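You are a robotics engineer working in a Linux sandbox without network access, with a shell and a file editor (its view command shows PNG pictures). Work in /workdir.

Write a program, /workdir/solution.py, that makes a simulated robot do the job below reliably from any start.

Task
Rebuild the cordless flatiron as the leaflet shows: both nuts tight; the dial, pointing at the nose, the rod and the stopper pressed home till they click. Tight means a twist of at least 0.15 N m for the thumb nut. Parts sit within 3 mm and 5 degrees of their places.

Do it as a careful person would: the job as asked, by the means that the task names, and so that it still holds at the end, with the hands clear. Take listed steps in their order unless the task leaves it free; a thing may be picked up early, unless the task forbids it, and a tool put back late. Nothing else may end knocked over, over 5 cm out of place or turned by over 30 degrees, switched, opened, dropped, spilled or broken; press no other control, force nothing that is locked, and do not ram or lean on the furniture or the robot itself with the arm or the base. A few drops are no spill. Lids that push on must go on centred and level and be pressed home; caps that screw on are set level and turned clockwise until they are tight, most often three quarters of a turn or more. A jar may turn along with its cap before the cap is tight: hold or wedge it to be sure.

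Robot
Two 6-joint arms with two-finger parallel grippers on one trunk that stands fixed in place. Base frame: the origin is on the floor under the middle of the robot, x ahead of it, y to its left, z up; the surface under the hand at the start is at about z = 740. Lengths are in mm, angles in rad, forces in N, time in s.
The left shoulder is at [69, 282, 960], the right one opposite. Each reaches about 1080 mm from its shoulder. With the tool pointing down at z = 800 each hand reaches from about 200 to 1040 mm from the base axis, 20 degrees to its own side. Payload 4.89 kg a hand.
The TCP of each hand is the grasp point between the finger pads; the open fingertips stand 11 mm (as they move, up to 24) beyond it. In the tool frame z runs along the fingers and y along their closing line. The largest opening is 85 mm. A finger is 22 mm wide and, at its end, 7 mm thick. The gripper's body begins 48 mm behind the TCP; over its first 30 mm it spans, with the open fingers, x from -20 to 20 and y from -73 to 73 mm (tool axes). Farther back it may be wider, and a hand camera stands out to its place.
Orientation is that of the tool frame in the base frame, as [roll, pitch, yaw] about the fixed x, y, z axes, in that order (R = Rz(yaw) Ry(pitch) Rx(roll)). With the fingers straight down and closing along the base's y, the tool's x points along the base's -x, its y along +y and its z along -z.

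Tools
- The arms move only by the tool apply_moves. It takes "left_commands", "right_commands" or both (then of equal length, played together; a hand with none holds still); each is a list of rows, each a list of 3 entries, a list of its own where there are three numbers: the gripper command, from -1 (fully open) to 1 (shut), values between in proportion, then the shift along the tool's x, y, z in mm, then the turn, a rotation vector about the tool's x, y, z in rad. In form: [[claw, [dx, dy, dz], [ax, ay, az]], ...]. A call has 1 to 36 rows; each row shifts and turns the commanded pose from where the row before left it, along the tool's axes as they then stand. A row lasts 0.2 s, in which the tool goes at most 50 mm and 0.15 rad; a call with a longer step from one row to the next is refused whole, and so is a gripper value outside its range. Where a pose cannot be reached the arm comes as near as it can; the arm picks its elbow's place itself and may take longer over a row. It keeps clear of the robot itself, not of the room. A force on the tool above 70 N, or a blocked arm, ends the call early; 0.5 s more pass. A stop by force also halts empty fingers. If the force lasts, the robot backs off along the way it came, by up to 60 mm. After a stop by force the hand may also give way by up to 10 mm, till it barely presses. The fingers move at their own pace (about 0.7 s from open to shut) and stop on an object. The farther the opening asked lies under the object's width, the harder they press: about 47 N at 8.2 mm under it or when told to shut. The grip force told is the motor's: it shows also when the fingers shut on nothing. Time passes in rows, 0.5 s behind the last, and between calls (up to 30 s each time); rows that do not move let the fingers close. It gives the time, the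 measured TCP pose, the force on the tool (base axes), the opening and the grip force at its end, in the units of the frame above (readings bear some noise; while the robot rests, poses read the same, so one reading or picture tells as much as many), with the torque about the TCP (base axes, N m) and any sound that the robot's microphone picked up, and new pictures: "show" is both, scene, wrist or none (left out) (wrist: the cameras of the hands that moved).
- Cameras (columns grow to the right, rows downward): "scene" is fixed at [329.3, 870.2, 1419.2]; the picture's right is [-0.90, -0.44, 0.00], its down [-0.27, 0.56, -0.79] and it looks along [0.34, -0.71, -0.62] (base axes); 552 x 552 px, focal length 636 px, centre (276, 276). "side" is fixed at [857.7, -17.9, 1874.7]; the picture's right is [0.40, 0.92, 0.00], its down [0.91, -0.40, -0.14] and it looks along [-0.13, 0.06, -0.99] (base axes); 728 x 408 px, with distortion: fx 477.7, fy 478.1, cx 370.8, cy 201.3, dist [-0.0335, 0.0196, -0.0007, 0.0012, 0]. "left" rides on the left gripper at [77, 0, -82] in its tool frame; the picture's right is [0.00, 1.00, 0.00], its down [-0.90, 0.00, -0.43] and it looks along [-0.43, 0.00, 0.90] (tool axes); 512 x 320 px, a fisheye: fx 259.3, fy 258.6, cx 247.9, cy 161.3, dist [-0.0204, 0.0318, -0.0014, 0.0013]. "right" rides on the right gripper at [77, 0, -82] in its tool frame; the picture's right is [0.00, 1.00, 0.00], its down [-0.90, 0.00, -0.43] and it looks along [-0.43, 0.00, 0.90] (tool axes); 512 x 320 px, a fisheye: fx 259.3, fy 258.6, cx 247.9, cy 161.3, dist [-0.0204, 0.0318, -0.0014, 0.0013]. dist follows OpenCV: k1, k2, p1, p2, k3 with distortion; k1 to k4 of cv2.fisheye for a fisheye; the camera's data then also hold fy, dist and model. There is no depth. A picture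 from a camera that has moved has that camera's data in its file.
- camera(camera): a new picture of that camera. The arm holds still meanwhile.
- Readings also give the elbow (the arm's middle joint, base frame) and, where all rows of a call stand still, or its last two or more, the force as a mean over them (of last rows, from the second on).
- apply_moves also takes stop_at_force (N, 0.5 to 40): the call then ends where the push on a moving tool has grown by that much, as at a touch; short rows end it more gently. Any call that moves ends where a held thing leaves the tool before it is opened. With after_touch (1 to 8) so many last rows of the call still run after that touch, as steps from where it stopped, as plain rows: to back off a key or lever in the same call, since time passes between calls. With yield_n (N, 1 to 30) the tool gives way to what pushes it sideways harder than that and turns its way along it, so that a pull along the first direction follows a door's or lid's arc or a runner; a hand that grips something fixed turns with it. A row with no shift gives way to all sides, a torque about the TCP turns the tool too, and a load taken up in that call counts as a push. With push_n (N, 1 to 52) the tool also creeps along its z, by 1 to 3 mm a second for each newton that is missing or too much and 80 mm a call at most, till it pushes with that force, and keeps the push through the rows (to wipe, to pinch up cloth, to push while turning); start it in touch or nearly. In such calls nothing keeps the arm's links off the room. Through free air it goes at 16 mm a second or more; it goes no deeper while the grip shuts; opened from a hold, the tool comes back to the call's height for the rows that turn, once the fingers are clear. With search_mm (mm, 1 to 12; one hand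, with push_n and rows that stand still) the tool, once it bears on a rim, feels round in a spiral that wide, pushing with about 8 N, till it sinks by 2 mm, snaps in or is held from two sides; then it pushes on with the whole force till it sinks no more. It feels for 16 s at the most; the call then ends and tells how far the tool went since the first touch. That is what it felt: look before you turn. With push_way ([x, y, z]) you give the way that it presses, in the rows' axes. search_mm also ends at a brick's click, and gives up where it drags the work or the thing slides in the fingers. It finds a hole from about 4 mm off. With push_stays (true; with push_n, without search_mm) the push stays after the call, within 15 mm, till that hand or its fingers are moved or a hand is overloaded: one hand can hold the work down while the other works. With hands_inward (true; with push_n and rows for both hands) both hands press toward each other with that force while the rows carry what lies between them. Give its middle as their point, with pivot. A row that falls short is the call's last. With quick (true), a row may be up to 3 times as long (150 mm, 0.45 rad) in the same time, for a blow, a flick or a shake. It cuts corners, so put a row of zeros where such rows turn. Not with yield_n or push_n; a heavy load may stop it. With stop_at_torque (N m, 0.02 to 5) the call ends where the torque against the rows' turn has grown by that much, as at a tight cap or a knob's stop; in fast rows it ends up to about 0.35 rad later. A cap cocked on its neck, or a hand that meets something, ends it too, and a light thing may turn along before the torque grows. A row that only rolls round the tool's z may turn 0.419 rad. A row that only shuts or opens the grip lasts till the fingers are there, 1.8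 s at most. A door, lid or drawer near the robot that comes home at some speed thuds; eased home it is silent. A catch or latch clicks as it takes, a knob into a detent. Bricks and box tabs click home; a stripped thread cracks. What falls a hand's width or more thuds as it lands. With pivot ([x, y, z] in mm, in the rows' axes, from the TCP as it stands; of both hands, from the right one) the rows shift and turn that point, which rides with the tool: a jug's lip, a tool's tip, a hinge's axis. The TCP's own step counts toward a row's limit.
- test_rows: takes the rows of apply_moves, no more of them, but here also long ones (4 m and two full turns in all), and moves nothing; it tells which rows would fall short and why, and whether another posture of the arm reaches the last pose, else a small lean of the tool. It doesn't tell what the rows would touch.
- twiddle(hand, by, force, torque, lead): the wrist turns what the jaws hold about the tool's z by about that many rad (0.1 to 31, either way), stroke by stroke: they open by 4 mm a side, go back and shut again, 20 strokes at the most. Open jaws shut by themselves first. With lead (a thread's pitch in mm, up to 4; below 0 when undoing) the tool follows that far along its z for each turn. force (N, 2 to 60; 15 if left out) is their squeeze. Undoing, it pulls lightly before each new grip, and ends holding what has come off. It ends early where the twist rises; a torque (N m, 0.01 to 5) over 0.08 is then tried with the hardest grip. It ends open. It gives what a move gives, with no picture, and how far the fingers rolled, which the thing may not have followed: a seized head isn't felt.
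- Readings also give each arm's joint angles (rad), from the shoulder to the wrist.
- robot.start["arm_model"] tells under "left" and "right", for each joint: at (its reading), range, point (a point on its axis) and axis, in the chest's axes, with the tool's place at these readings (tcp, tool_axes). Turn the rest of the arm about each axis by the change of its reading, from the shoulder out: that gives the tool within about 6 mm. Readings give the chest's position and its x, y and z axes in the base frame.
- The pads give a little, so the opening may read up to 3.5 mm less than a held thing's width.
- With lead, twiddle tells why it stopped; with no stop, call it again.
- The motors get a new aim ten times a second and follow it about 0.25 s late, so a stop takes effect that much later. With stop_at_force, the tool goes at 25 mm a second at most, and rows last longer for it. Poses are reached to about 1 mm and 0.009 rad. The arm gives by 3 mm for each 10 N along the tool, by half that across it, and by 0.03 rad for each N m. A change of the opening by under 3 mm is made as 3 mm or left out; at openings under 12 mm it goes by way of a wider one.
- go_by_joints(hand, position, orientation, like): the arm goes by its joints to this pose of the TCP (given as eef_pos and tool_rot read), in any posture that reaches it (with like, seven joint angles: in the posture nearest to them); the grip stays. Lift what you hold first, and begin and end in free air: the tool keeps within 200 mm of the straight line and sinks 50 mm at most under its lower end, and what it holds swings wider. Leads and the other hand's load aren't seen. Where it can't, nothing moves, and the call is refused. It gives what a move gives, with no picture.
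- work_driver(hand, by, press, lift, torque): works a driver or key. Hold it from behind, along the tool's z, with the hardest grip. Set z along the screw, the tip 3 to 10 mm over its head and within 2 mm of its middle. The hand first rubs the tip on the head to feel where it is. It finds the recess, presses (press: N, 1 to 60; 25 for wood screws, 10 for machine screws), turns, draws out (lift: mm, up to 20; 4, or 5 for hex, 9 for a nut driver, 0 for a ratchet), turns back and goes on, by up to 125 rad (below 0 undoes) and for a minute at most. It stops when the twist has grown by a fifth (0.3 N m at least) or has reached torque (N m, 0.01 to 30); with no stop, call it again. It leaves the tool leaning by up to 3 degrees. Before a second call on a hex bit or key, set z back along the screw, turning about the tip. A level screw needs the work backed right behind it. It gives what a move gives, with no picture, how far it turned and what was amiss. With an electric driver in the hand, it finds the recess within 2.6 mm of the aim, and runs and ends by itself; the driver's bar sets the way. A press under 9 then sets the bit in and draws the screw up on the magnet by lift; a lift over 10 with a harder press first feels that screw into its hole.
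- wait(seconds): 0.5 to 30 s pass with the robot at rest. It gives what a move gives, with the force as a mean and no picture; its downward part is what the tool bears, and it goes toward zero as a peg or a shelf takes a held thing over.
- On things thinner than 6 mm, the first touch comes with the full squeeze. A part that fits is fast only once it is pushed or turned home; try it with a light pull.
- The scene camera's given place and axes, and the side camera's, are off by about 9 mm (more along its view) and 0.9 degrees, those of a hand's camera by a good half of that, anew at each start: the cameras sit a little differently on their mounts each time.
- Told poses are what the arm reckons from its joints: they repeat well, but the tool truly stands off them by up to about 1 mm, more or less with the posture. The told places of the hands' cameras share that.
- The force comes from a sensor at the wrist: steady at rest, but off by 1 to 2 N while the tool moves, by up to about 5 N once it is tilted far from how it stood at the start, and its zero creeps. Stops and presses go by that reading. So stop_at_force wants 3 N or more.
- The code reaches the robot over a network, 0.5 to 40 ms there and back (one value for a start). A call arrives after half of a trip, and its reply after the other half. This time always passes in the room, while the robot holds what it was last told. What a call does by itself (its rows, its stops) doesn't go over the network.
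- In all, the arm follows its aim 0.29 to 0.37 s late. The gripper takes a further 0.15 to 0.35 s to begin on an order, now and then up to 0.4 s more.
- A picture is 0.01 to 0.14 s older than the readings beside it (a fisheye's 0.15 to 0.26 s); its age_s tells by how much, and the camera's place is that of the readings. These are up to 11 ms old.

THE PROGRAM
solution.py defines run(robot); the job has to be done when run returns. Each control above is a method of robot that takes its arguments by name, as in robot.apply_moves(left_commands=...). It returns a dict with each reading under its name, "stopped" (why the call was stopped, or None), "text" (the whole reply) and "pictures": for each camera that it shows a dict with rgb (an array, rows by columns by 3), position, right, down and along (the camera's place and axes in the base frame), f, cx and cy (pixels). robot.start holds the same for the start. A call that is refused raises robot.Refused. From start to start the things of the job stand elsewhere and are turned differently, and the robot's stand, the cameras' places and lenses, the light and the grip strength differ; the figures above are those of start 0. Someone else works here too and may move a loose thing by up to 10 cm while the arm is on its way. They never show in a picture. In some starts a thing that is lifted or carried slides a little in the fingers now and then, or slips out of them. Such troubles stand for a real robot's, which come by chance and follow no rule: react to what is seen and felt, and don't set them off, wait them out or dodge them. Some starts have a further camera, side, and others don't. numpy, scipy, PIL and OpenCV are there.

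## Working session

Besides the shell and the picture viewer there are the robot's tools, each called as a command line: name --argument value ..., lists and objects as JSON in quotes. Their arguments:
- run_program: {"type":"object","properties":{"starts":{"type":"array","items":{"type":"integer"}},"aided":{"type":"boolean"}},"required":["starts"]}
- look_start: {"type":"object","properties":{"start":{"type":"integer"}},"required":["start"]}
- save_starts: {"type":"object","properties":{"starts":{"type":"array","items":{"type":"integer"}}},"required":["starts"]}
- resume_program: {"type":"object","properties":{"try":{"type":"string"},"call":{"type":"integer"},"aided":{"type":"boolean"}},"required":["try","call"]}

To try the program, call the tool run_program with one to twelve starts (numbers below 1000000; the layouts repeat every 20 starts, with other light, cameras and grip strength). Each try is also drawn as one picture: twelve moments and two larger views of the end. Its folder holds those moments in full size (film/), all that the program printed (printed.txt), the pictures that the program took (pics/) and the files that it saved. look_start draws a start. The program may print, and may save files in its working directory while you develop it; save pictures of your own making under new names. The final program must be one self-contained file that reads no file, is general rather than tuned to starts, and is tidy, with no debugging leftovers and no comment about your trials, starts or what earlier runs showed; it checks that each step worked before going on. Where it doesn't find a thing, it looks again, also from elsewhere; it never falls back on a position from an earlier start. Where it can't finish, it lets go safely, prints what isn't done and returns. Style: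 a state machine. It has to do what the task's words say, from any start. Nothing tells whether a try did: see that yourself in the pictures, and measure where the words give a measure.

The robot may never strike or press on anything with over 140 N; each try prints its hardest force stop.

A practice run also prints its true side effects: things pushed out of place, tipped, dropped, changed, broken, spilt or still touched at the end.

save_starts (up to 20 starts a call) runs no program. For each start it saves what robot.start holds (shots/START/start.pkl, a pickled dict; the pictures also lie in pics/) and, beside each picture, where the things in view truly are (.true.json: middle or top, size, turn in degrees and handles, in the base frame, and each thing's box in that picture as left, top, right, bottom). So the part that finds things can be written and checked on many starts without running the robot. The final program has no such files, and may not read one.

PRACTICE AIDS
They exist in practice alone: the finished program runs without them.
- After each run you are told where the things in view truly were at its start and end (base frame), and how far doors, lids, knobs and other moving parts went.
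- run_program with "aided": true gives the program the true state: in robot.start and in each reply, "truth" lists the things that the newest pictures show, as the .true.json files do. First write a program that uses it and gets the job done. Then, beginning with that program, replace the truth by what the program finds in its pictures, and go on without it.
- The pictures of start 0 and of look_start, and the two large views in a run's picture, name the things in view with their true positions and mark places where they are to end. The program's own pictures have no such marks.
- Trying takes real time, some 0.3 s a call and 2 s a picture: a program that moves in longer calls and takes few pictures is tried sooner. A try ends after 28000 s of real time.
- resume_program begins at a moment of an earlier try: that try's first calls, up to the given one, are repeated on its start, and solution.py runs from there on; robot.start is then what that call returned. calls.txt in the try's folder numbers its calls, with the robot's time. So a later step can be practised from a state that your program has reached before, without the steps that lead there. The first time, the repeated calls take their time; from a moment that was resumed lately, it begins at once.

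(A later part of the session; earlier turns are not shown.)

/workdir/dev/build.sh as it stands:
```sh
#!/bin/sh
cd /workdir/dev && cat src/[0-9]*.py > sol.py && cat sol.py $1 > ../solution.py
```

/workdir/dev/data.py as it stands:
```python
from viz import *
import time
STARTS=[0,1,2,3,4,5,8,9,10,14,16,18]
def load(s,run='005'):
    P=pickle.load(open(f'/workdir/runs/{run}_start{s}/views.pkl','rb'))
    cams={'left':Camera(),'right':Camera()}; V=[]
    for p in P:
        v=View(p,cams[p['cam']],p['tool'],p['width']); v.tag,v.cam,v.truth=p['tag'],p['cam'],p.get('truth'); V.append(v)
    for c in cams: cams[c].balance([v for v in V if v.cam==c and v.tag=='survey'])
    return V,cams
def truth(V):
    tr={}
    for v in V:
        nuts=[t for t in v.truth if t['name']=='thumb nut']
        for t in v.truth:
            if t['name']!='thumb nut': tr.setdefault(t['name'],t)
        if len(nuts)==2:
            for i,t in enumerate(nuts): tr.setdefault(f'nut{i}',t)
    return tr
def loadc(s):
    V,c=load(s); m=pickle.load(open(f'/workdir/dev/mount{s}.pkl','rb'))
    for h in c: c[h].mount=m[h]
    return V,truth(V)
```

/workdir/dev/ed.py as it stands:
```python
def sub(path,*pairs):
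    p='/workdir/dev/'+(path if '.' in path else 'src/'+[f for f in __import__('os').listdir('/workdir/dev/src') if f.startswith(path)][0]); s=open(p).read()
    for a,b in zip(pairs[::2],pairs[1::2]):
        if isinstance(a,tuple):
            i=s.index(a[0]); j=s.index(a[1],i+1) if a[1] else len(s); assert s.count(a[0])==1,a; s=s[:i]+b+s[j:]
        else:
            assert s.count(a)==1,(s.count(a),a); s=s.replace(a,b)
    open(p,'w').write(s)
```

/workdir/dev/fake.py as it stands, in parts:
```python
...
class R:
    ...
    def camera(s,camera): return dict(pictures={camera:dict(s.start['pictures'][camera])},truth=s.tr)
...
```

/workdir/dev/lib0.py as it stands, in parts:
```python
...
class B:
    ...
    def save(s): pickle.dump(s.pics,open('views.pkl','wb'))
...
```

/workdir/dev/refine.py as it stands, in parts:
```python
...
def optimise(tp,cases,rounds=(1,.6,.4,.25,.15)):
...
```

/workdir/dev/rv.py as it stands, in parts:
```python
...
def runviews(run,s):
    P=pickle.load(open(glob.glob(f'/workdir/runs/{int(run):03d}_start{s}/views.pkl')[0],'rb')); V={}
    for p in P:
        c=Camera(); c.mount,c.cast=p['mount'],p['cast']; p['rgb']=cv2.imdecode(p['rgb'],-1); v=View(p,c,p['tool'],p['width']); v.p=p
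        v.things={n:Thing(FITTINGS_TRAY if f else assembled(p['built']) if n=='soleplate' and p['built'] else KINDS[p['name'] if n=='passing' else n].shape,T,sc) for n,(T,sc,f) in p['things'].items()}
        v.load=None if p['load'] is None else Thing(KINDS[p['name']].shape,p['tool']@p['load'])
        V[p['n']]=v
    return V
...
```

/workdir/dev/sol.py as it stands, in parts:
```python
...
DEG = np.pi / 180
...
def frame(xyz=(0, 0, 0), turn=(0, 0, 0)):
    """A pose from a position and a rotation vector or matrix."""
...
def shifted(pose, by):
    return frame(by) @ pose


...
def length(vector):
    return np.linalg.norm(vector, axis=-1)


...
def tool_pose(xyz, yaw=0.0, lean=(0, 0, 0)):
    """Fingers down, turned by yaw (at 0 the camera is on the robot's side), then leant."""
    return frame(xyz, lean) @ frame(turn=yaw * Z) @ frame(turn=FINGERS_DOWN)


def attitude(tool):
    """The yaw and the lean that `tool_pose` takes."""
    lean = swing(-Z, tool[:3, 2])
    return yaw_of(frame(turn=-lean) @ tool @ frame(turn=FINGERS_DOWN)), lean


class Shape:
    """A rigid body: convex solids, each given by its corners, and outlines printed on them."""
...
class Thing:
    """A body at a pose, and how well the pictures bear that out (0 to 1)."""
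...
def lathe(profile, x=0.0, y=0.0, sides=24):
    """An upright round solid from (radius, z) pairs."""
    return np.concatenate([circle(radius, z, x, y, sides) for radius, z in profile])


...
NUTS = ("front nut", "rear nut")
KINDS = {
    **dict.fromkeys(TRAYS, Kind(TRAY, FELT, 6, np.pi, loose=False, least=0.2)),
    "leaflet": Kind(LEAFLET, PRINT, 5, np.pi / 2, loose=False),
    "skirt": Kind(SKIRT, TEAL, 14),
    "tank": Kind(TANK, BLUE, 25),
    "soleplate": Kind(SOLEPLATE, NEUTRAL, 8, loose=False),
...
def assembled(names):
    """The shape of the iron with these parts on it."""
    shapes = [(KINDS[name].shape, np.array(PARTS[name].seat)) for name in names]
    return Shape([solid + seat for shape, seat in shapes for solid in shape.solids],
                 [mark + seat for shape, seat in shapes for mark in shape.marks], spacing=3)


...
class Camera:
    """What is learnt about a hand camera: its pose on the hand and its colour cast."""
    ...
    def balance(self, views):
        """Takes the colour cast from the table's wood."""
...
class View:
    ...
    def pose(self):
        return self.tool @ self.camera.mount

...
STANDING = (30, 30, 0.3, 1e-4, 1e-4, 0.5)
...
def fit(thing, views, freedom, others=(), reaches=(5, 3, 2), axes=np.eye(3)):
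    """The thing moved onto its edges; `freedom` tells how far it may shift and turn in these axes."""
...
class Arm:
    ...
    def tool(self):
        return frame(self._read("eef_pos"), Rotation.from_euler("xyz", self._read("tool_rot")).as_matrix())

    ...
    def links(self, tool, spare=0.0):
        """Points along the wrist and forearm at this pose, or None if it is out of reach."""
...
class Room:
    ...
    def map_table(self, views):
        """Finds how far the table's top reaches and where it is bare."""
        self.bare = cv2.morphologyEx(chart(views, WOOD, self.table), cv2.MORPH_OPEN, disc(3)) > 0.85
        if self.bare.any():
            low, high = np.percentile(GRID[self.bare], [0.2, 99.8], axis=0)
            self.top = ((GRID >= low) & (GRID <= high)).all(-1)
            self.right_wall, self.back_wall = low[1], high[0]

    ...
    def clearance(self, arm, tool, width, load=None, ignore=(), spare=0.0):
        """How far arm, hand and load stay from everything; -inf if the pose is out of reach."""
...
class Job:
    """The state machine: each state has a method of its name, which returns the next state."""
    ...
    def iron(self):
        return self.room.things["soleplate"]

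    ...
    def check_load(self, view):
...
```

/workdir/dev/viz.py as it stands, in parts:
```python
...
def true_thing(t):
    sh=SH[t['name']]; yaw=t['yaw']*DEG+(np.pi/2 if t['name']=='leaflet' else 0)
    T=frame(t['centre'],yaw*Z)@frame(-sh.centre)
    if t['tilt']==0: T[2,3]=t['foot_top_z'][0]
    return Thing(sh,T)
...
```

View /workdir/m.png

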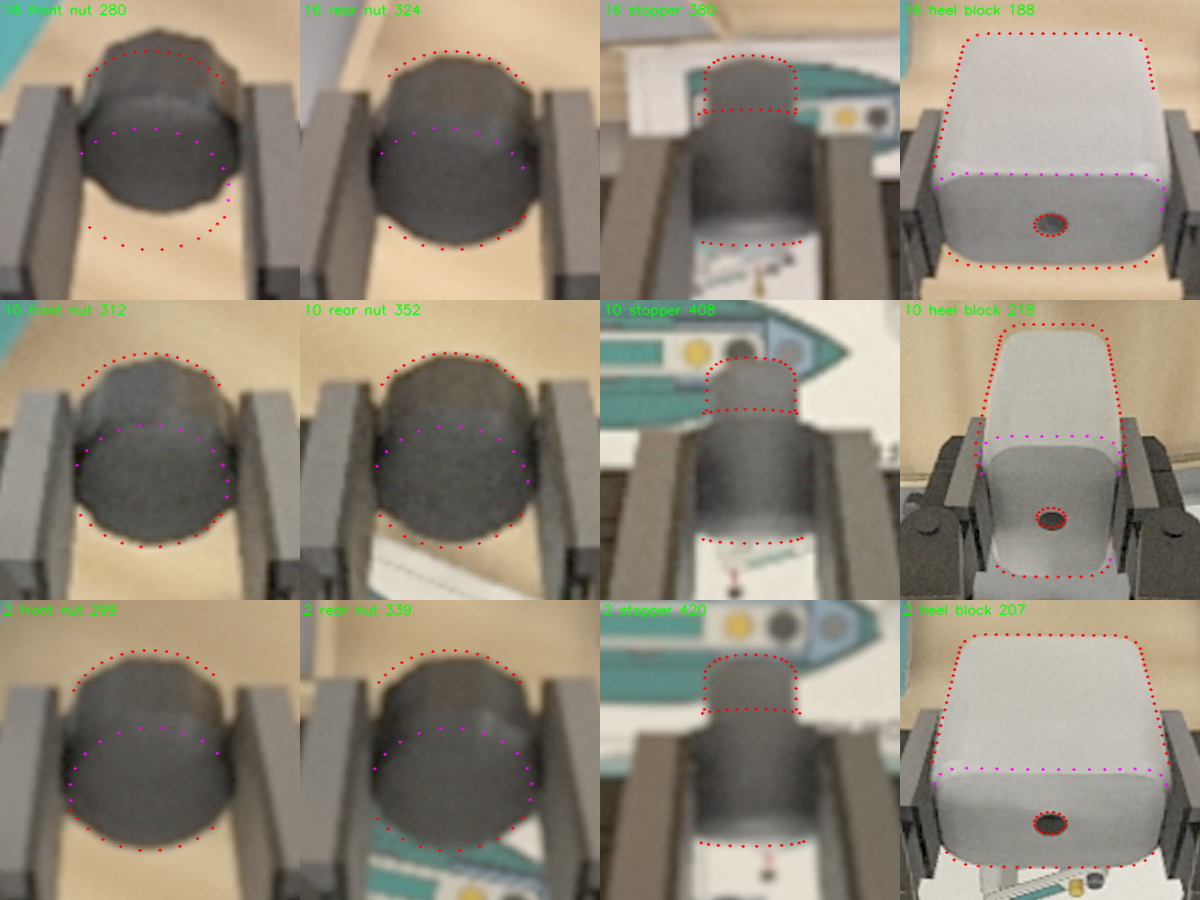

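```bash
cd /workdir/dev; export OMP_NUM_THREADS=1 OPENBLAS_NUM_THREADS=1; grep -B7 -A22 "SETBACK" ../runs/008_start2/log.txt | cut -c1-170; echo; grep -B5 -A4 "SETBACK" ../runs/008_start10/log.txt | cut -c1-170; cat refine.py | head -70; cat > /tmp/a.py <<'E'
import sys; sys.path.insert(0,'/workdir/dev')
from rv import *
class R: start=pickle.load(open('/workdir/shots/7/start.pkl','rb')); Refused=KeyError
j=Job(R); V=runviews(8,7); v=V[34]; j.room.things=v.things; arm=j.arms['right']; 
for u in V.values(): u.camera.cast=V[34].camera.cast if u.p['cam']=='right' else u.camera.cast
print(attitude(v.tool),v.tool[:3,3],{n:t.centre for n,t in v.things.items()})
print([j.room.clearance(arm,shifted(v.tool,h*Z),85) for h in range(0,300,25)])
E
python3 /tmp/a.py
```

```text
  found [ 529.8 -491.4  750.8] yaw -0.0 tilt 0.0 score 0.78 err [ 0.8  0.6 -0.2] true yaw 54.0 tilt 0
[75] t=126 cpu=17 GRIP gasket r
  plan MOUNT pitch 0 cost 2.1 yaw -15.0 lee 0
    [78]  z 800.4 F [-0.1  0.3 -0.5] w 33.4 g 0.0 
    [83] {'stop_at_force': 7} z 776.2 F [0.  0.1 0. ] w 33.4 g 0.2 
    [84]  z 776.4 F [0.3 0.3 0.2] w 20.5 g 3.4 stopped in row 1: the held thing left the tool
    [85]  z 816.0 F [-0.4  0.2 -0.2] w 20.5 g 1.0 stopped in row 5: the held thing left the tool
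  SETBACK grip the gasket did not come up
[85] t=139 cpu=18 RECOVER gasket r
    [86]  z 816.2 F [-0.6  0.  -0.1] w 40.3 g 0.0 
    [88]  z 1040.1 F [-0.4  0.1 -0.5] w 85.1 g 0.0 
    [89]  z 860.8 F [ 0.1  0.1 -0.3] w 40.3 g 0.1 
[89] t=143 cpu=18 FIND gasket r
  found [ 529.4 -491.2  750.7] yaw 0.0 tilt 0.0 score 0.81 err [ 0.4  0.8 -0.3] true yaw 57.0 tilt 0
[97] t=153 cpu=19 GRIP gasket r
  plan MOUNT pitch 0 cost 2.1 yaw -15.0 lee 0
    [100]  z 800.6 F [-0.3  0.2 -0.5] w 39.9 g 0.1 
    [102] {'stop_at_force': 7} z 776.3 F [0.1 0.1 0.2] w 39.9 g 0.1 
    [103]  z 776.5 F [-0.3  0.3  0.8] w 19.8 g 6.1 
[104] t=162 cpu=19 MOUNT gasket r
  load [0.4 0.5 0.1] r [ 0.  -0.1 -0.1] 0.75 err [0.4 1.7 0.2] true yaw 84.0 tilt 0
  load [0.5 0.6 0.1] r [ 0.  -0.1 -0.1] 0.75 err [-0.2  1.3  0.1] true yaw 84.0 tilt 0
  iron [539.2 -64.2 741.3] -2.36 0.67 err [0.1 0.8 1.3] true yaw -2.0 tilt 0
  load [0.5 0.6 0.1] r [ 0.  -0.1 -0.1] 0.73 err [-0.2  0.9 -0.1] true yaw 84.0 tilt 0
  iron [539.2 -63.9 741.4] -2.48 0.69 err [0.1 1.  1.5] true yaw -2.0 tilt 0
    [112] {'stop_at_force': 9} z 811.2 F [-0.2  0.2  0.1] w 19.8 g 6.3 
    [113] {'stop_at_force': 9} z 783.8 F [-0.1  0.1  0.1] w 20.9 g 16.2 
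    [114] {'push_n': 7} z 780.0 F [-2.5 -0.9  8.2] w 20.9 g 16.0 
    [115]  z 780.0 F [-0.3  0.3  0.2] w 34.6 g 0.0 
[116] t=181 cpu=20 CHECK gasket r

    [130]  z 779.3 F [0.3 0.1 1.7] w 71.3 g 0.1 
[131] t=199 cpu=21 CHECK skirt l
  iron [553.6  -0.7 741.3] -0.03 0.68 err [ 0.6 -0.7  1.3] true yaw 0.0 tilt 0
  seated [ 0.1  0.4 -1.5] r[ 0.1 -0.2 -0.2] 0.76 err [-1.1 -0.6  0.5] true yaw 0.0 tilt 0
[135] t=204 cpu=21 FIND dial l
  SETBACK find the dial is not where it was
[140] t=213 cpu=22 RECOVER dial r
    [141]  z 1039.1 F [ 0.1 -0.2  0.6] w 85.1 g 0.0 
    [142]  z 793.5 F [ 0.7 -0.2 -0.1] w 85.1 g 0.1 
[142] t=215 cpu=22 FIND dial r
--
    [187]  z 845.8 F [0.4 0.9 0.6] w 51.3 g 0.1 
    [192] {'stop_at_force': 7} z 794.8 F [-0.1 -0.1  1.2] w 51.3 g 0.1 
    [193]  z 794.9 F [-0.1 -0.3  1.2] w 31.5 g 42.0 
[194] t=287 cpu=25 MOUNT heel block l
    [195]  z 911.6 F [0.5 0.3 0.9] w 20.5 g 0.1 heard: thud | stopped in row 10: the held thing left the tool
  SETBACK mount the left arm stopped on its way: stopped in row 10 (left hand): the held thing left the tool; the commanded pose is now the measured one
[195] t=290 cpu=25 RECOVER heel block l
    [196]  z 911.7 F [0.2 0.1 1.7] w 51.3 g 0.1 
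    [198]  z 956.9 F [0.2 0.4 0.5] w 51.3 g 0.0 
    [199]  z 1042.1 F [ 0.2  0.  -0.4] w 85.1 g 0.0 
from data import *
import sys,re
def scaled(o,x0,x1,sy):
    a,b=o[0][0],o[-1][0]; return [(x0+(x-a)*(x1-x0)/(b-a),y*sy/54) for x,y in o]
T={
'soleplate':"""(lambda O:Shape([mirrored((0,scaled(O,{-71},{167.5},{53.3})),({8},O)),lathe([(3,8),(3,{108}),(1.5,110)],0,sides=12),lathe([(3,8),(3,{108}),(1.5,110)],{147},sides=12),lathe([({4},8),({4},{44}),(2.5,{46})],{28},sides=12),lathe([({3},8),({3},{38}),(1.5,{40})],{87},sides=12)],spacing=4))([({-72},0.8),(-52,{13.2}),(-32,{24.3}),(-12,{34.0}),(8,{42.0}),(28,{48.0}),(48,{51.8}),(68,{53.7}),(88,{54.0}),(108,{53.4}),(128,{51.7}),(148,{49.2}),({168},{46.0})])""",
'iron skirt':"""(lambda O:Shape([mirrored((0,O),({7},scaled(O,{-69},{166.5},{53})),({11},scaled(O,{-64},{165},{49}))),mirrored((10,[({-50},{10}),({-15},{26}),(-5,{27}),({165.5},{27})]),(20,[({-50},{10}),({-15},{26}),(-5,{27}),({165.5},{27})])),lathe([(2.5,20),(2.5,25.5),(1.2,27)],REAR_X,16,8),lathe([(2.5,20),(2.5,25.5),(1.2,27)],REAR_X,-16,8)],[circle({3.3},20),circle({4.3},20,{28}),circle({4.0},20,{87}),circle({3.3},20,{147})],spacing=4))([({-71},0.8),(-51.2,{12.7}),(-31.3,{23.6}),(-11.5,{33.2}),(8.3,{41.1}),(28.2,{47.0}),(48,{50.8}),(67.8,{52.7}),(87.7,{53.0}),(107.5,{52.4}),(127.3,{50.7}),(147.2,{48.2}),({167},{45.0})])""",
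'water tank':"""(lambda z:Shape([mirrored((0,[({-49},{9}),({-15},{25}),({-5},26),({44},26)]),({24},[({-49},{9}),({-15},{25}),({-5},{25.5}),({44},{25.5})]),(z,[({-47},{8}),({-15},{24}),({-5},{24.5}),({44},{24.5})])),mirrored((z,[({-17},{24}),({43},{24})]),({51},[({-15.5},{22}),({42},{22})]),(55,[({-15},{19}),({42},{19})]))],[circle({3.3},55),circle({5.3},55,{28}),circle({5.8},z,{-32})],spacing=3))({29})""",
'heel block':"""(lambda a,b,c:Shape([mirrored((0,rounded(-a,a,{26},{8})),({52},rounded(-b,b,{24.5},{8})),({55},rounded(-c,c,{23},{7})))],[circle({3.3},55)],spacing=3))({17},{15.5},{14.5})""",
'iron handle':"""(lambda w:Shape([mirrored((0,rounded({-15},{162},{14},{9})),({3},rounded({-16},{163},{15},{10})),({13},rounded({-16},{163},{15},{10})),(16,rounded({-14},{161},{13},{8})))],[circle({3.3},16),circle({5.5},16,{28}),circle({3.3},16,{147}),rectangle(({50.5},{126.5}),(-w,w),{16})],spacing=3))({9})""",
'steam gasket':"""(lambda z:Shape([lathe([({11},0),({11},z)])],[circle({4.3},z)]))({9.5})""",
'thermostat dial':"""(lambda x,y,z:Shape([lathe([({20.7},0),({20.4},{9}),({19},z)],sides=32)],[[({-19},0,z+.2),(x,-y,z+.2),(x,y,z+.2)]]))({0},{7.5},{12.5})""",
'nut0':"""Shape([lathe([({11.8},0),({11.8},{14}),({10.3},16)])])""",
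}
def build(tp,p):
    it=iter(p); return re.sub(r'\{[^}]*\}',lambda m:'%g'%round(next(it),2),tp)
def optimise(tp,cases,rounds=(1,.6,.4,.25,.15)):
    p=np.array([float(x) for x in re.findall(r'\{([^}]*)\}',tp)]); p0=p.copy()
    def cost(p):
        sh=eval(build(tp,p)); f=0
        for t,W,O,fr in cases:
            for v in W:
                m=Matches(v,Thing(sh,t.pose),O,2.5); tr=m.choose(np.zeros(len(m.points)),.8)[1]; f+=((tr-.25)*m.weights*np.where(m.sure,1,.7)).sum()
        return f
    for st in rounds:
        sh=eval(build(tp,p))
        for c in cases: c[0]=fit(Thing(sh,c[0].pose),c[1],c[3],c[2])
        f=cost(p); k=f*.0004
        for i in range(len(p)):
            for sg in(1,-1):
                n=0
                while n<3:
                    q=p.copy(); q[i]+=sg*st; g=cost(q)
                    if g-k*(q[i]-p0[i])**2>f-k*(p[i]-p0[i])**2: p,f=q,g; n+=1
                    else: break
                if n: break
    return build(tp,p.round(1)),np.mean([c[0].score for c in cases])
if __name__=='__main__':
  for n in sys.argv[1:]:
    cases=[]
    for s in STARTS[:10]:
        V,tr=loadc(s); W=[v for v in V if v.tag.endswith(n)]
        if not W or tr[n]['tilt'] or (s==9 and 'nut' in n): continue
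        t=true_thing(tr[n]); W+=best_views([v for v in V if v.tag in('calib','survey') and v.cam==W[0].cam],t,count=3)
        cases.append([t,W,[],(30,30,.5,1e-4,1e-4,.5)])
    print(n,*optimise(T[n],cases),flush=True)
(np.float64(-1.399727554073708), array([-0.17, -0.03,  0.  ])) [ 643.4 -149.9  889.1] {'tray': array([ 672.44, -203.89,  753.  ]), 'other tray': array([665.53, 414.26, 745.5 ]), 'leaflet': array([926.07,  96.75, 872.5 ]), 'skirt': array([668.71, 361.82, 759.51]), 'tank': array([587.36, 470.45, 773.51]), 'soleplate': array([650.62, 156.76, 795.  ]), 'handle': array([ 768.53, -181.58,  754.  ]), 'heel block': array([665.19, 508.19, 773.5 ]), 'gasket': array([ 546.61, -239.03,  750.75]), 'rod': array([ 682.77, -252.03,  753.94]), 'front nut': array([ 722.38, -291.7 ,  754.  ]), 'rear nut': array([ 660.09, -112.85,  754.  ])}
[30.0, 30.0, 30.0, 30.0, 30.0, 30.0, 30.0, 30.0, 30.0, 30.0, 30.0, 30.0]
```

```bash
cd /workdir/dev; export OMP_NUM_THREADS=1 OPENBLAS_NUM_THREADS=1; cat > /tmp/a.py <<'E'
import sys; sys.path.insert(0,'/workdir/dev')
from rv import *
import data,json,glob
for s in range(20):
    class R: start=pickle.load(open(f'/workdir/shots/{s}/start.pkl','rb')); Refused=KeyError
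    j=Job(R); arm=j.arms['right']; tr={}
    for f in glob.glob(f'/workdir/shots/{s}/pics/*.true.json'): tr.update({t['name']:t['centre'] for t in json.load(open(f))['things']})
    if s in data.STARTS: V=[v for v in data.load(s)[0] if v.tag=='survey']
    elif s==7:
        W=runviews(8,7); V=[v for v in W.values() if v.p['state']=='survey'][:10]
        for c in('left','right'):
            cam=Camera(); cam.balance([v for v in V if v.p['cam']==c])
            for v in V:
                if v.p['cam']==c: v.camera=cam
    else: V=None
    if V: j.room.map_table(V)
    print(s,j.room.right_wall,j.room.back_wall,tr.get('fittings tray'),arm.base,'links',[round(arm.links(p)[:,1].min()-52) for p in (arm.tool,arm.rest,tool_pose((560,-330,1060)),tool_pose((750,-330,1060)),tool_pose((380,-330,1040)))],arm.tool[:3,3],j.arms['left'].tool[:3,3])
E
python3 /tmp/a.py; python3 - <<'E'
from PIL import Image
import glob
f=sorted(glob.glob('/workdir/runs/008_start7/film/*'))
print(f)
p=sorted(glob.glob('/workdir/runs/008_start7/pics/*right*.png'))
W=Image.new('RGB',(1536,640))
for i,q in enumerate(p[:6]): W.paste(Image.open(q),(i%3*512,i//3*320))
W.save('/workdir/m.png')
E
```

```text
0 -580.0 1120.0 [793.0, -223.0, 753.0] [  59.9 -420.1  960. ] links [-461, -580, -527, -529, -521] [ 540.  -150.9 1095.9] [ 610.2  319.4 1088.1]
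1 -664.0 1076.0 [737.0, -332.0, 753.0] [  60.  -420.1  960.1] links [-546, -580, -527, -529, -520] [ 660.  -352.5 1108. ] [ 534.2  169.3 1088.7]
2 -724.0 988.0 [632.0, -360.0, 753.0] [  60.1 -420.   960. ] links [-535, -580, -527, -529, -520] [ 488.3 -344.  1111.7] [ 542.4  141.5 1089.6]
3 -680.0 1136.0 [835.0, -305.0, 753.0] [  60.  -420.1  960. ] links [-472, -580, -527, -529, -520] [ 517.7 -215.  1046. ] [ 524.7  196.6 1102.8]
4 -628.0 1120.0 [786.0, -257.0, 753.0] [  60.1 -420.   960.2] links [-462, -580, -526, -529, -520] [ 592.1 -203.4 1131.3] [ 655.8  277.1 1057.5]
5 -724.0 1120.0 [775.0, -365.0, 753.0] [  59.9 -420.1  960. ] links [-522, -580, -527, -529, -521] [ 582.6 -324.1 1059. ] [ 586.7  187.2 1063.4]
6 -inf inf [740.0, -252.0, 753.0] [  59.9 -420.1  959.9] links [-471, -580, -527, -529, -521] [ 522.9 -202.1 1087. ] [ 498.3  256.1 1104.5]
7 -576.0 1028.0 [673.0, -202.0, 753.0] [  60.  -420.1  960. ] links [-453, -580, -527, -529, -520] [ 546.4 -123.7 1131. ] [ 596.1  301.3 1055.6]
8 -660.0 1140.0 None [  60.1 -420.1  960. ] links [-468, -580, -527, -529, -520] [ 528.3 -187.5 1065.9] [ 536.5  163.5 1048.7]
9 -676.0 1028.0 [678.0, -332.0, 753.0] [  60.2 -419.9  960.2] links [-473, -580, -526, -529, -520] [ 508.4 -235.5 1033.2] [ 558.   232.4 1112.2]
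10 -660.0 1024.0 [665.0, -322.0, 753.0] [  60.1 -419.9  959.9] links [-495, -580, -526, -529, -520] [ 564.6 -290.  1043.4] [ 667.1  261.5 1040.7]
11 -inf inf [682.0, -260.0, 753.0] [  60.1 -420.   959.9] links [-457, -580, -527, -529, -520] [ 637.9 -212.3 1037.1] [ 526.5  193.  1111.1]
12 -inf inf [678.0, -305.0, 753.0] [  60.  -420.1  960.1] links [-559, -580, -527, -529, -520] [ 654.2 -369.3 1067.1] [ 544.5  133.8 1073. ]
13 -inf inf [776.0, -255.0, 753.0] [  60.  -419.9  959.9] links [-472, -580, -526, -529, -520] [ 520.  -209.5 1072.4] [ 530.7  280.9 1051.4]
14 -708.0 1124.0 [788.0, -352.0, 753.0] [  60.1 -420.   960.1] links [-472, -580, -527, -529, -520] [ 533.4 -258.5 1095.6] [ 526.8  190.9 1105.8]
15 -inf inf [781.0, -310.0, 753.0] [  59.9 -419.9  960. ] links [-483, -580, -526, -529, -520] [ 646.8 -275.7 1048. ] [ 531.5  176.4 1113.5]
16 -632.0 1136.0 [832.0, -245.0, 753.0] [  59.9 -420.   960. ] links [-464, -580, -527, -529, -520] [ 628.7 -240.  1056.3] [ 584.5  309.2 1056.1]
17 -inf inf [675.0, -288.0, 753.0] [  60.1 -420.   959.9] links [-505, -580, -526, -529, -520] [ 621.1 -302.3 1033.4] [ 599.   321.8 1081.6]
18 -724.0 980.0 [632.0, -360.0, 753.0] [  60.  -420.1  960. ] links [-550, -580, -527, -529, -521] [ 611.6 -358.4 1135.2] [ 547.7  116.7 1028.1]
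19 -inf inf [704.0, -258.0, 753.0] [  60.  -420.   960.1] links [-474, -580, -527, -529, -520] [ 679.1 -264.8 1038.4] [ 622.1  324.8 1033.8]
['/workdir/runs/008_start7/film/00_0s.png', '/workdir/runs/008_start7/film/01_5s.png', '/workdir/runs/008_start7/film/02_11s.png', '/workdir/runs/008_start7/film/03_17s.png', '/workdir/runs/008_start7/film/04_24s.png', '/workdir/runs/008_start7/film/05_37s.png', '/workdir/runs/008_start7/film/06_43s.png', '/workdir/runs/008_start7/film/07_50s.png', '/workdir/runs/008_start7/film/08_56s.png', '/workdir/runs/008_start7/film/09_62s.png', '/workdir/runs/008_start7/film/10_67s.png', '/workdir/runs/008_start7/film/11_68s.png']
```

View /workdir/m.png

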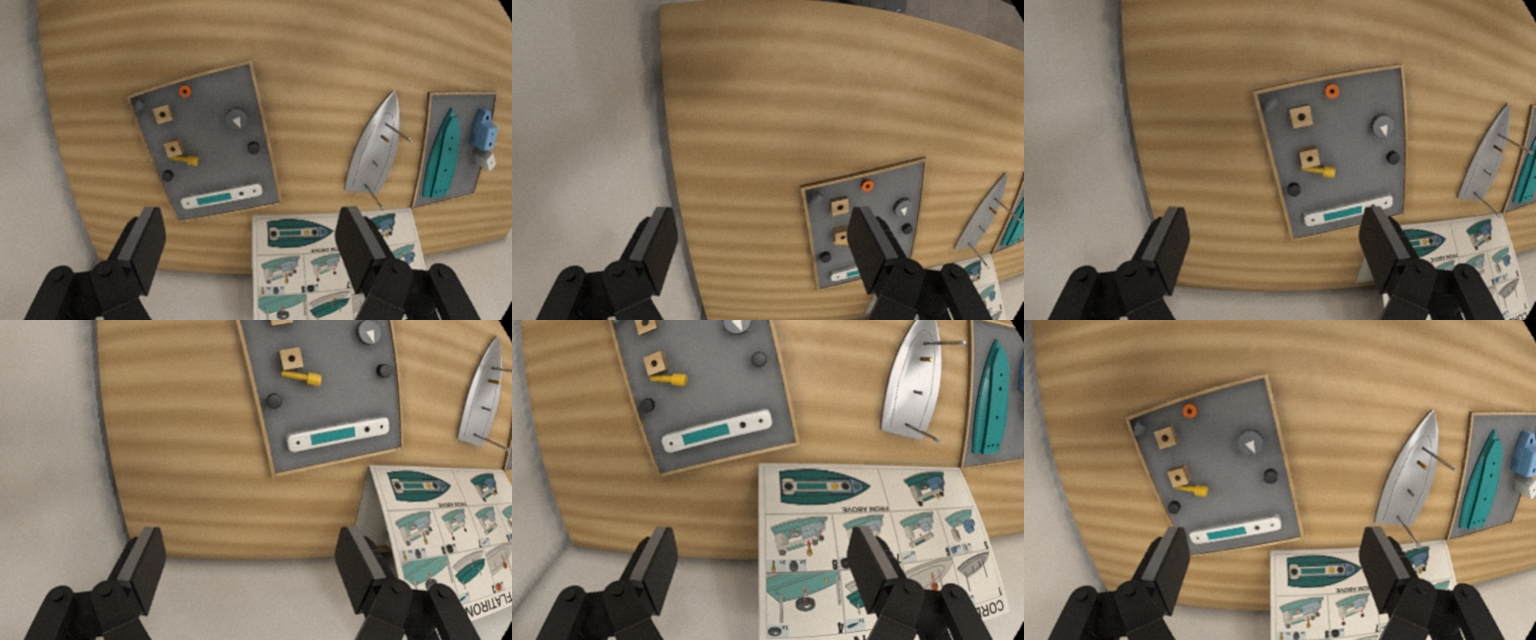

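```bash
cd /workdir/dev; export OMP_NUM_THREADS=1 OPENBLAS_NUM_THREADS=1; cat > /tmp/a.py <<'E'
import sys; sys.path.insert(0,'/workdir/dev')
from rv import *
from refine import optimise
R={s:runviews(8,s) for s in (2,10,16)}
def cases(names):
    C=[]
    for s,V in R.items():
        for nm in names:
            vs=[v for v in V.values() if v.p['name']==nm]
            if not(nm=='front nut' and s!=10):
                for v in vs:
                    if v.load and v.p['state']=='mount': C.append([v.load,[v],[],(1,1,.01,1e-4,1e-4,1e-4) if 'nut' in nm else (.01,.5,.5,1e-4,.03,1e-4)])
            g=[v for v in vs if v.p['state']=='grip']
            for v in g: C.append([v.things[nm],[u for u in vs if u.p['state']=='find' and 0<v.p['n']-u.p['n']<7]+[v],[],(30,30,.1,1e-4,1e-4,.5)])
            c=[v for v in vs if v.p['state']=='check']; t=min((t for t in c[-1].p['truth'] if nm.split()[-1] in t['name']),key=lambda t:length(t['centre']-c[0].things['passing'].centre))
            i=[t for t in c[-1].p['truth'] if t['name']=='soleplate'][0]; iron=true_thing(i); iron.shape=assembled(c[0].p['built']); iron=fit(iron,c,STANDING)
            C.append([Thing(KINDS[nm].shape,frame(t['centre']-KINDS[nm].shape.centre)),c,[iron],(3,3,.3,1e-4,1e-4,1e-4)])
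    return C
print(optimise("Shape([lathe([({10.6},0),({11.6},{1.2}),({11.6},{13.5}),({10.1},16)])])",cases(NUTS)))
print(optimise("(lambda z:Shape([lathe([({4.6},{0}),({5.8},{1.5}),({5.9},z)]),lathe([({8.5},z),({9},z+1),({9},{20.8}),({6.8},{23})])],spacing=1.5))({8})",cases(['stopper'])))
print(optimise("(lambda z:Shape([lathe([({3.4},{0}),({4.9},{1.5}),({4.9},z)]),lathe([({8.5},z),({9},z+1),({9},{57.6}),({7.4},{60})])]))({40})",cases(['rod'])))
v=list(R[10].values())[-1]; print([(t['name'],t['foot_top_z']) for t in v.p['truth'] if 'foot_top_z' in t])
E
python3 /tmp/a.py
```

```text
('Shape([lathe([(10.4,0),(11.6,1.2),(11.6,14.5),(8.9,16)])])', np.float64(0.7602185453877782))
('(lambda z:Shape([lathe([(4.6,0),(5.6,1.2),(6.4,z)]),lathe([(7,z),(9,z+1),(9,21),(6.4,22.8)])],spacing=1.5))(8.2)', np.float64(0.6365744778885647))
('(lambda z:Shape([lathe([(2.2,0),(4.9,1.5),(5.1,z)]),lathe([(8.6,z),(9,z+1),(8.8,58.6),(7.3,60)])]))(40.2)', np.float64(0.7633239630546917))
[('soleplate', [740.0, 850.0]), ('steam gasket', [750.0, 759.0]), ('iron skirt', [750.0, 777.0]), ('water tank', [770.0, 825.0]), ('heel block', [770.0, 825.0]), ('iron handle', [825.0, 841.0]), ('thermostat dial', [770.0, 783.0]), ('thumb nut', [841.0, 857.0]), ('thumb nut', [841.0, 857.0]), ('anti-scale rod', [801.0, 861.0]), ('filler stopper', [789.0, 812.0]), ('leaflet', [740.0, 1005.0]), ('housing tray', [740.0, 751.0]), ('fittings tray', [740.0, 766.0])]
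```

```bash
cd /workdir/dev; export OMP_NUM_THREADS=1 OPENBLAS_NUM_THREADS=1; cat > /tmp/e.py <<'E'
import sys; sys.path.insert(0,'/workdir/dev')
from ed import sub
sub('20',('NUT = Shape','TRAY_FLOOR = 6'),'''NUT = Shape([lathe([(10.4, 0), (11.6, 1.2), (11.6, 14.5), (8.9, 16)])])
ROD = Shape([lathe([(2.6, 0), (4.9, 1.5), (5, 40.2)]), lathe([(8.6, 40.2), (9, 41.2), (8.8, 58.6), (7.3, 60)])])
STOPPER = Shape([lathe([(4.6, 0), (5.6, 1.2), (6.3, 8.2)]), lathe([(7.4, 8.2), (9, 9.2), (9, 21), (6.4, 22.8)])],
                spacing=1.5)

''','58.6, 85.0','57.6, 85.0')
E
python3 /tmp/e.py; sh build.sh dbg.py; cat > t11.py <<'E'
from rv import *
TN={'skirt':'skirt','tank':'tank','heel block':'heel','handle':'handle','dial':'dial','gasket':'gasket','front nut':'nut','rear nut':'nut','rod':'rod','stopper':'stopper'}
class R: start=pickle.load(open('/workdir/shots/7/start.pkl','rb')); Refused=KeyError
for a in sys.argv[2:]:
    run,s=a.split(':'); V=runviews(run,s); j=Job(R); last=None; out={}
    for v in V.values():
        nm=v.p['name']
        if not v.load: last=None; continue
        if sys.argv[1]!='all' and not any(w in nm for w in sys.argv[1].split(',')): continue
        j.to_do=[nm]
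        if last is None: j.arm.load=Thing(v.load.shape,v.p['load'])
        last=1; j.check_load(v); h=v.carried[0]; t=min((t for t in v.p['truth'] if TN[nm] in t['name']),key=lambda t:length(t['centre']-h.centre))
        out.setdefault(nm,[]).append(np.r_[(h.centre-t['centre'])@v.tool[:3,:3],h.score,np.arccos(h.pose[2,2])/DEG,t['tilt']])
    for nm,o in out.items(): print(a,nm,np.mean(o,0).round(1),o[-1][:4].round(1))
E
python3 t11.py nut,stopper,rod,dial,gasket 8:2 8:10 8:16
```

```text
8:2 gasket [0.  1.3 0.  0.7 0.1 0. ] [-0.2  0.9 -0.1  0.7]
8:2 dial [-1.6  0.4 -0.2  0.7  0.1  0. ] [-1.3  0.7 -0.1  0.7]
8:2 front nut [-0.   1.4 -0.   0.8  3.9  3.7] [0.1 1.4 0.2 0.8]
8:2 rear nut [-0.2  1.2  0.1  0.8  0.4  0.3] [-0.2  1.2  0.3  0.8]
8:2 stopper [-1.   0.7  1.   0.7  1.6  2.7] [-1.8  0.7  1.8  0.7]
8:2 rod [ 0.5  1.5 -0.2  0.8  0.2  0. ] [ 0.9  1.8 -0.1  0.7]
8:10 gasket [0.8 0.7 0.2 0.8 0.2 0. ] [ 0.9  0.7 -0.4  0.7]
8:10 dial [-0.   0.3  0.6  0.8  0.1  0. ] [0.  0.  0.4 0.8]
8:10 front nut [1.3 0.6 0.  0.8 0.8 0.7] [1.2 0.8 0.3 0.8]
8:10 rear nut [ 0.8  0.5 -0.   0.8  0.7  0.7] [ 0.8  0.4 -0.2  0.8]
8:10 stopper [ 0.7  0.5 -0.6  0.6  2.3  2.3] [ 0.8  0.3 -0.5  0.6]
8:10 rod [1.2 0.6 0.1 0.8 1.2 1.3] [ 1.5  0.9 -0.1  0.8]
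8:16 gasket [ 0.1  0.7 -0.1  0.7  0.2  0. ] [-0.3  0.4  0.3  0.6]
8:16 dial [-0.8  0.7  0.1  0.8  0.2  0. ] [-0.7  0.4  0.6  0.8]
8:16 front nut [-0.9  0.3  1.7  0.9  0.9  1.7] [-1.2  0.   1.5  0.9]
8:16 rear nut [ 0.2  0.4 -0.2  0.8  1.6  1.7] [ 0.4  0.2 -0.2  0.8]
8:16 stopper [ 0.4  0.1 -0.6  0.6  2.2  2. ] [-0.1  0.3 -0.7  0.6]
8:16 rod [0.6 0.2 0.  0.8 0.7 1.7] [0.6 0.4 0.3 0.8]
```

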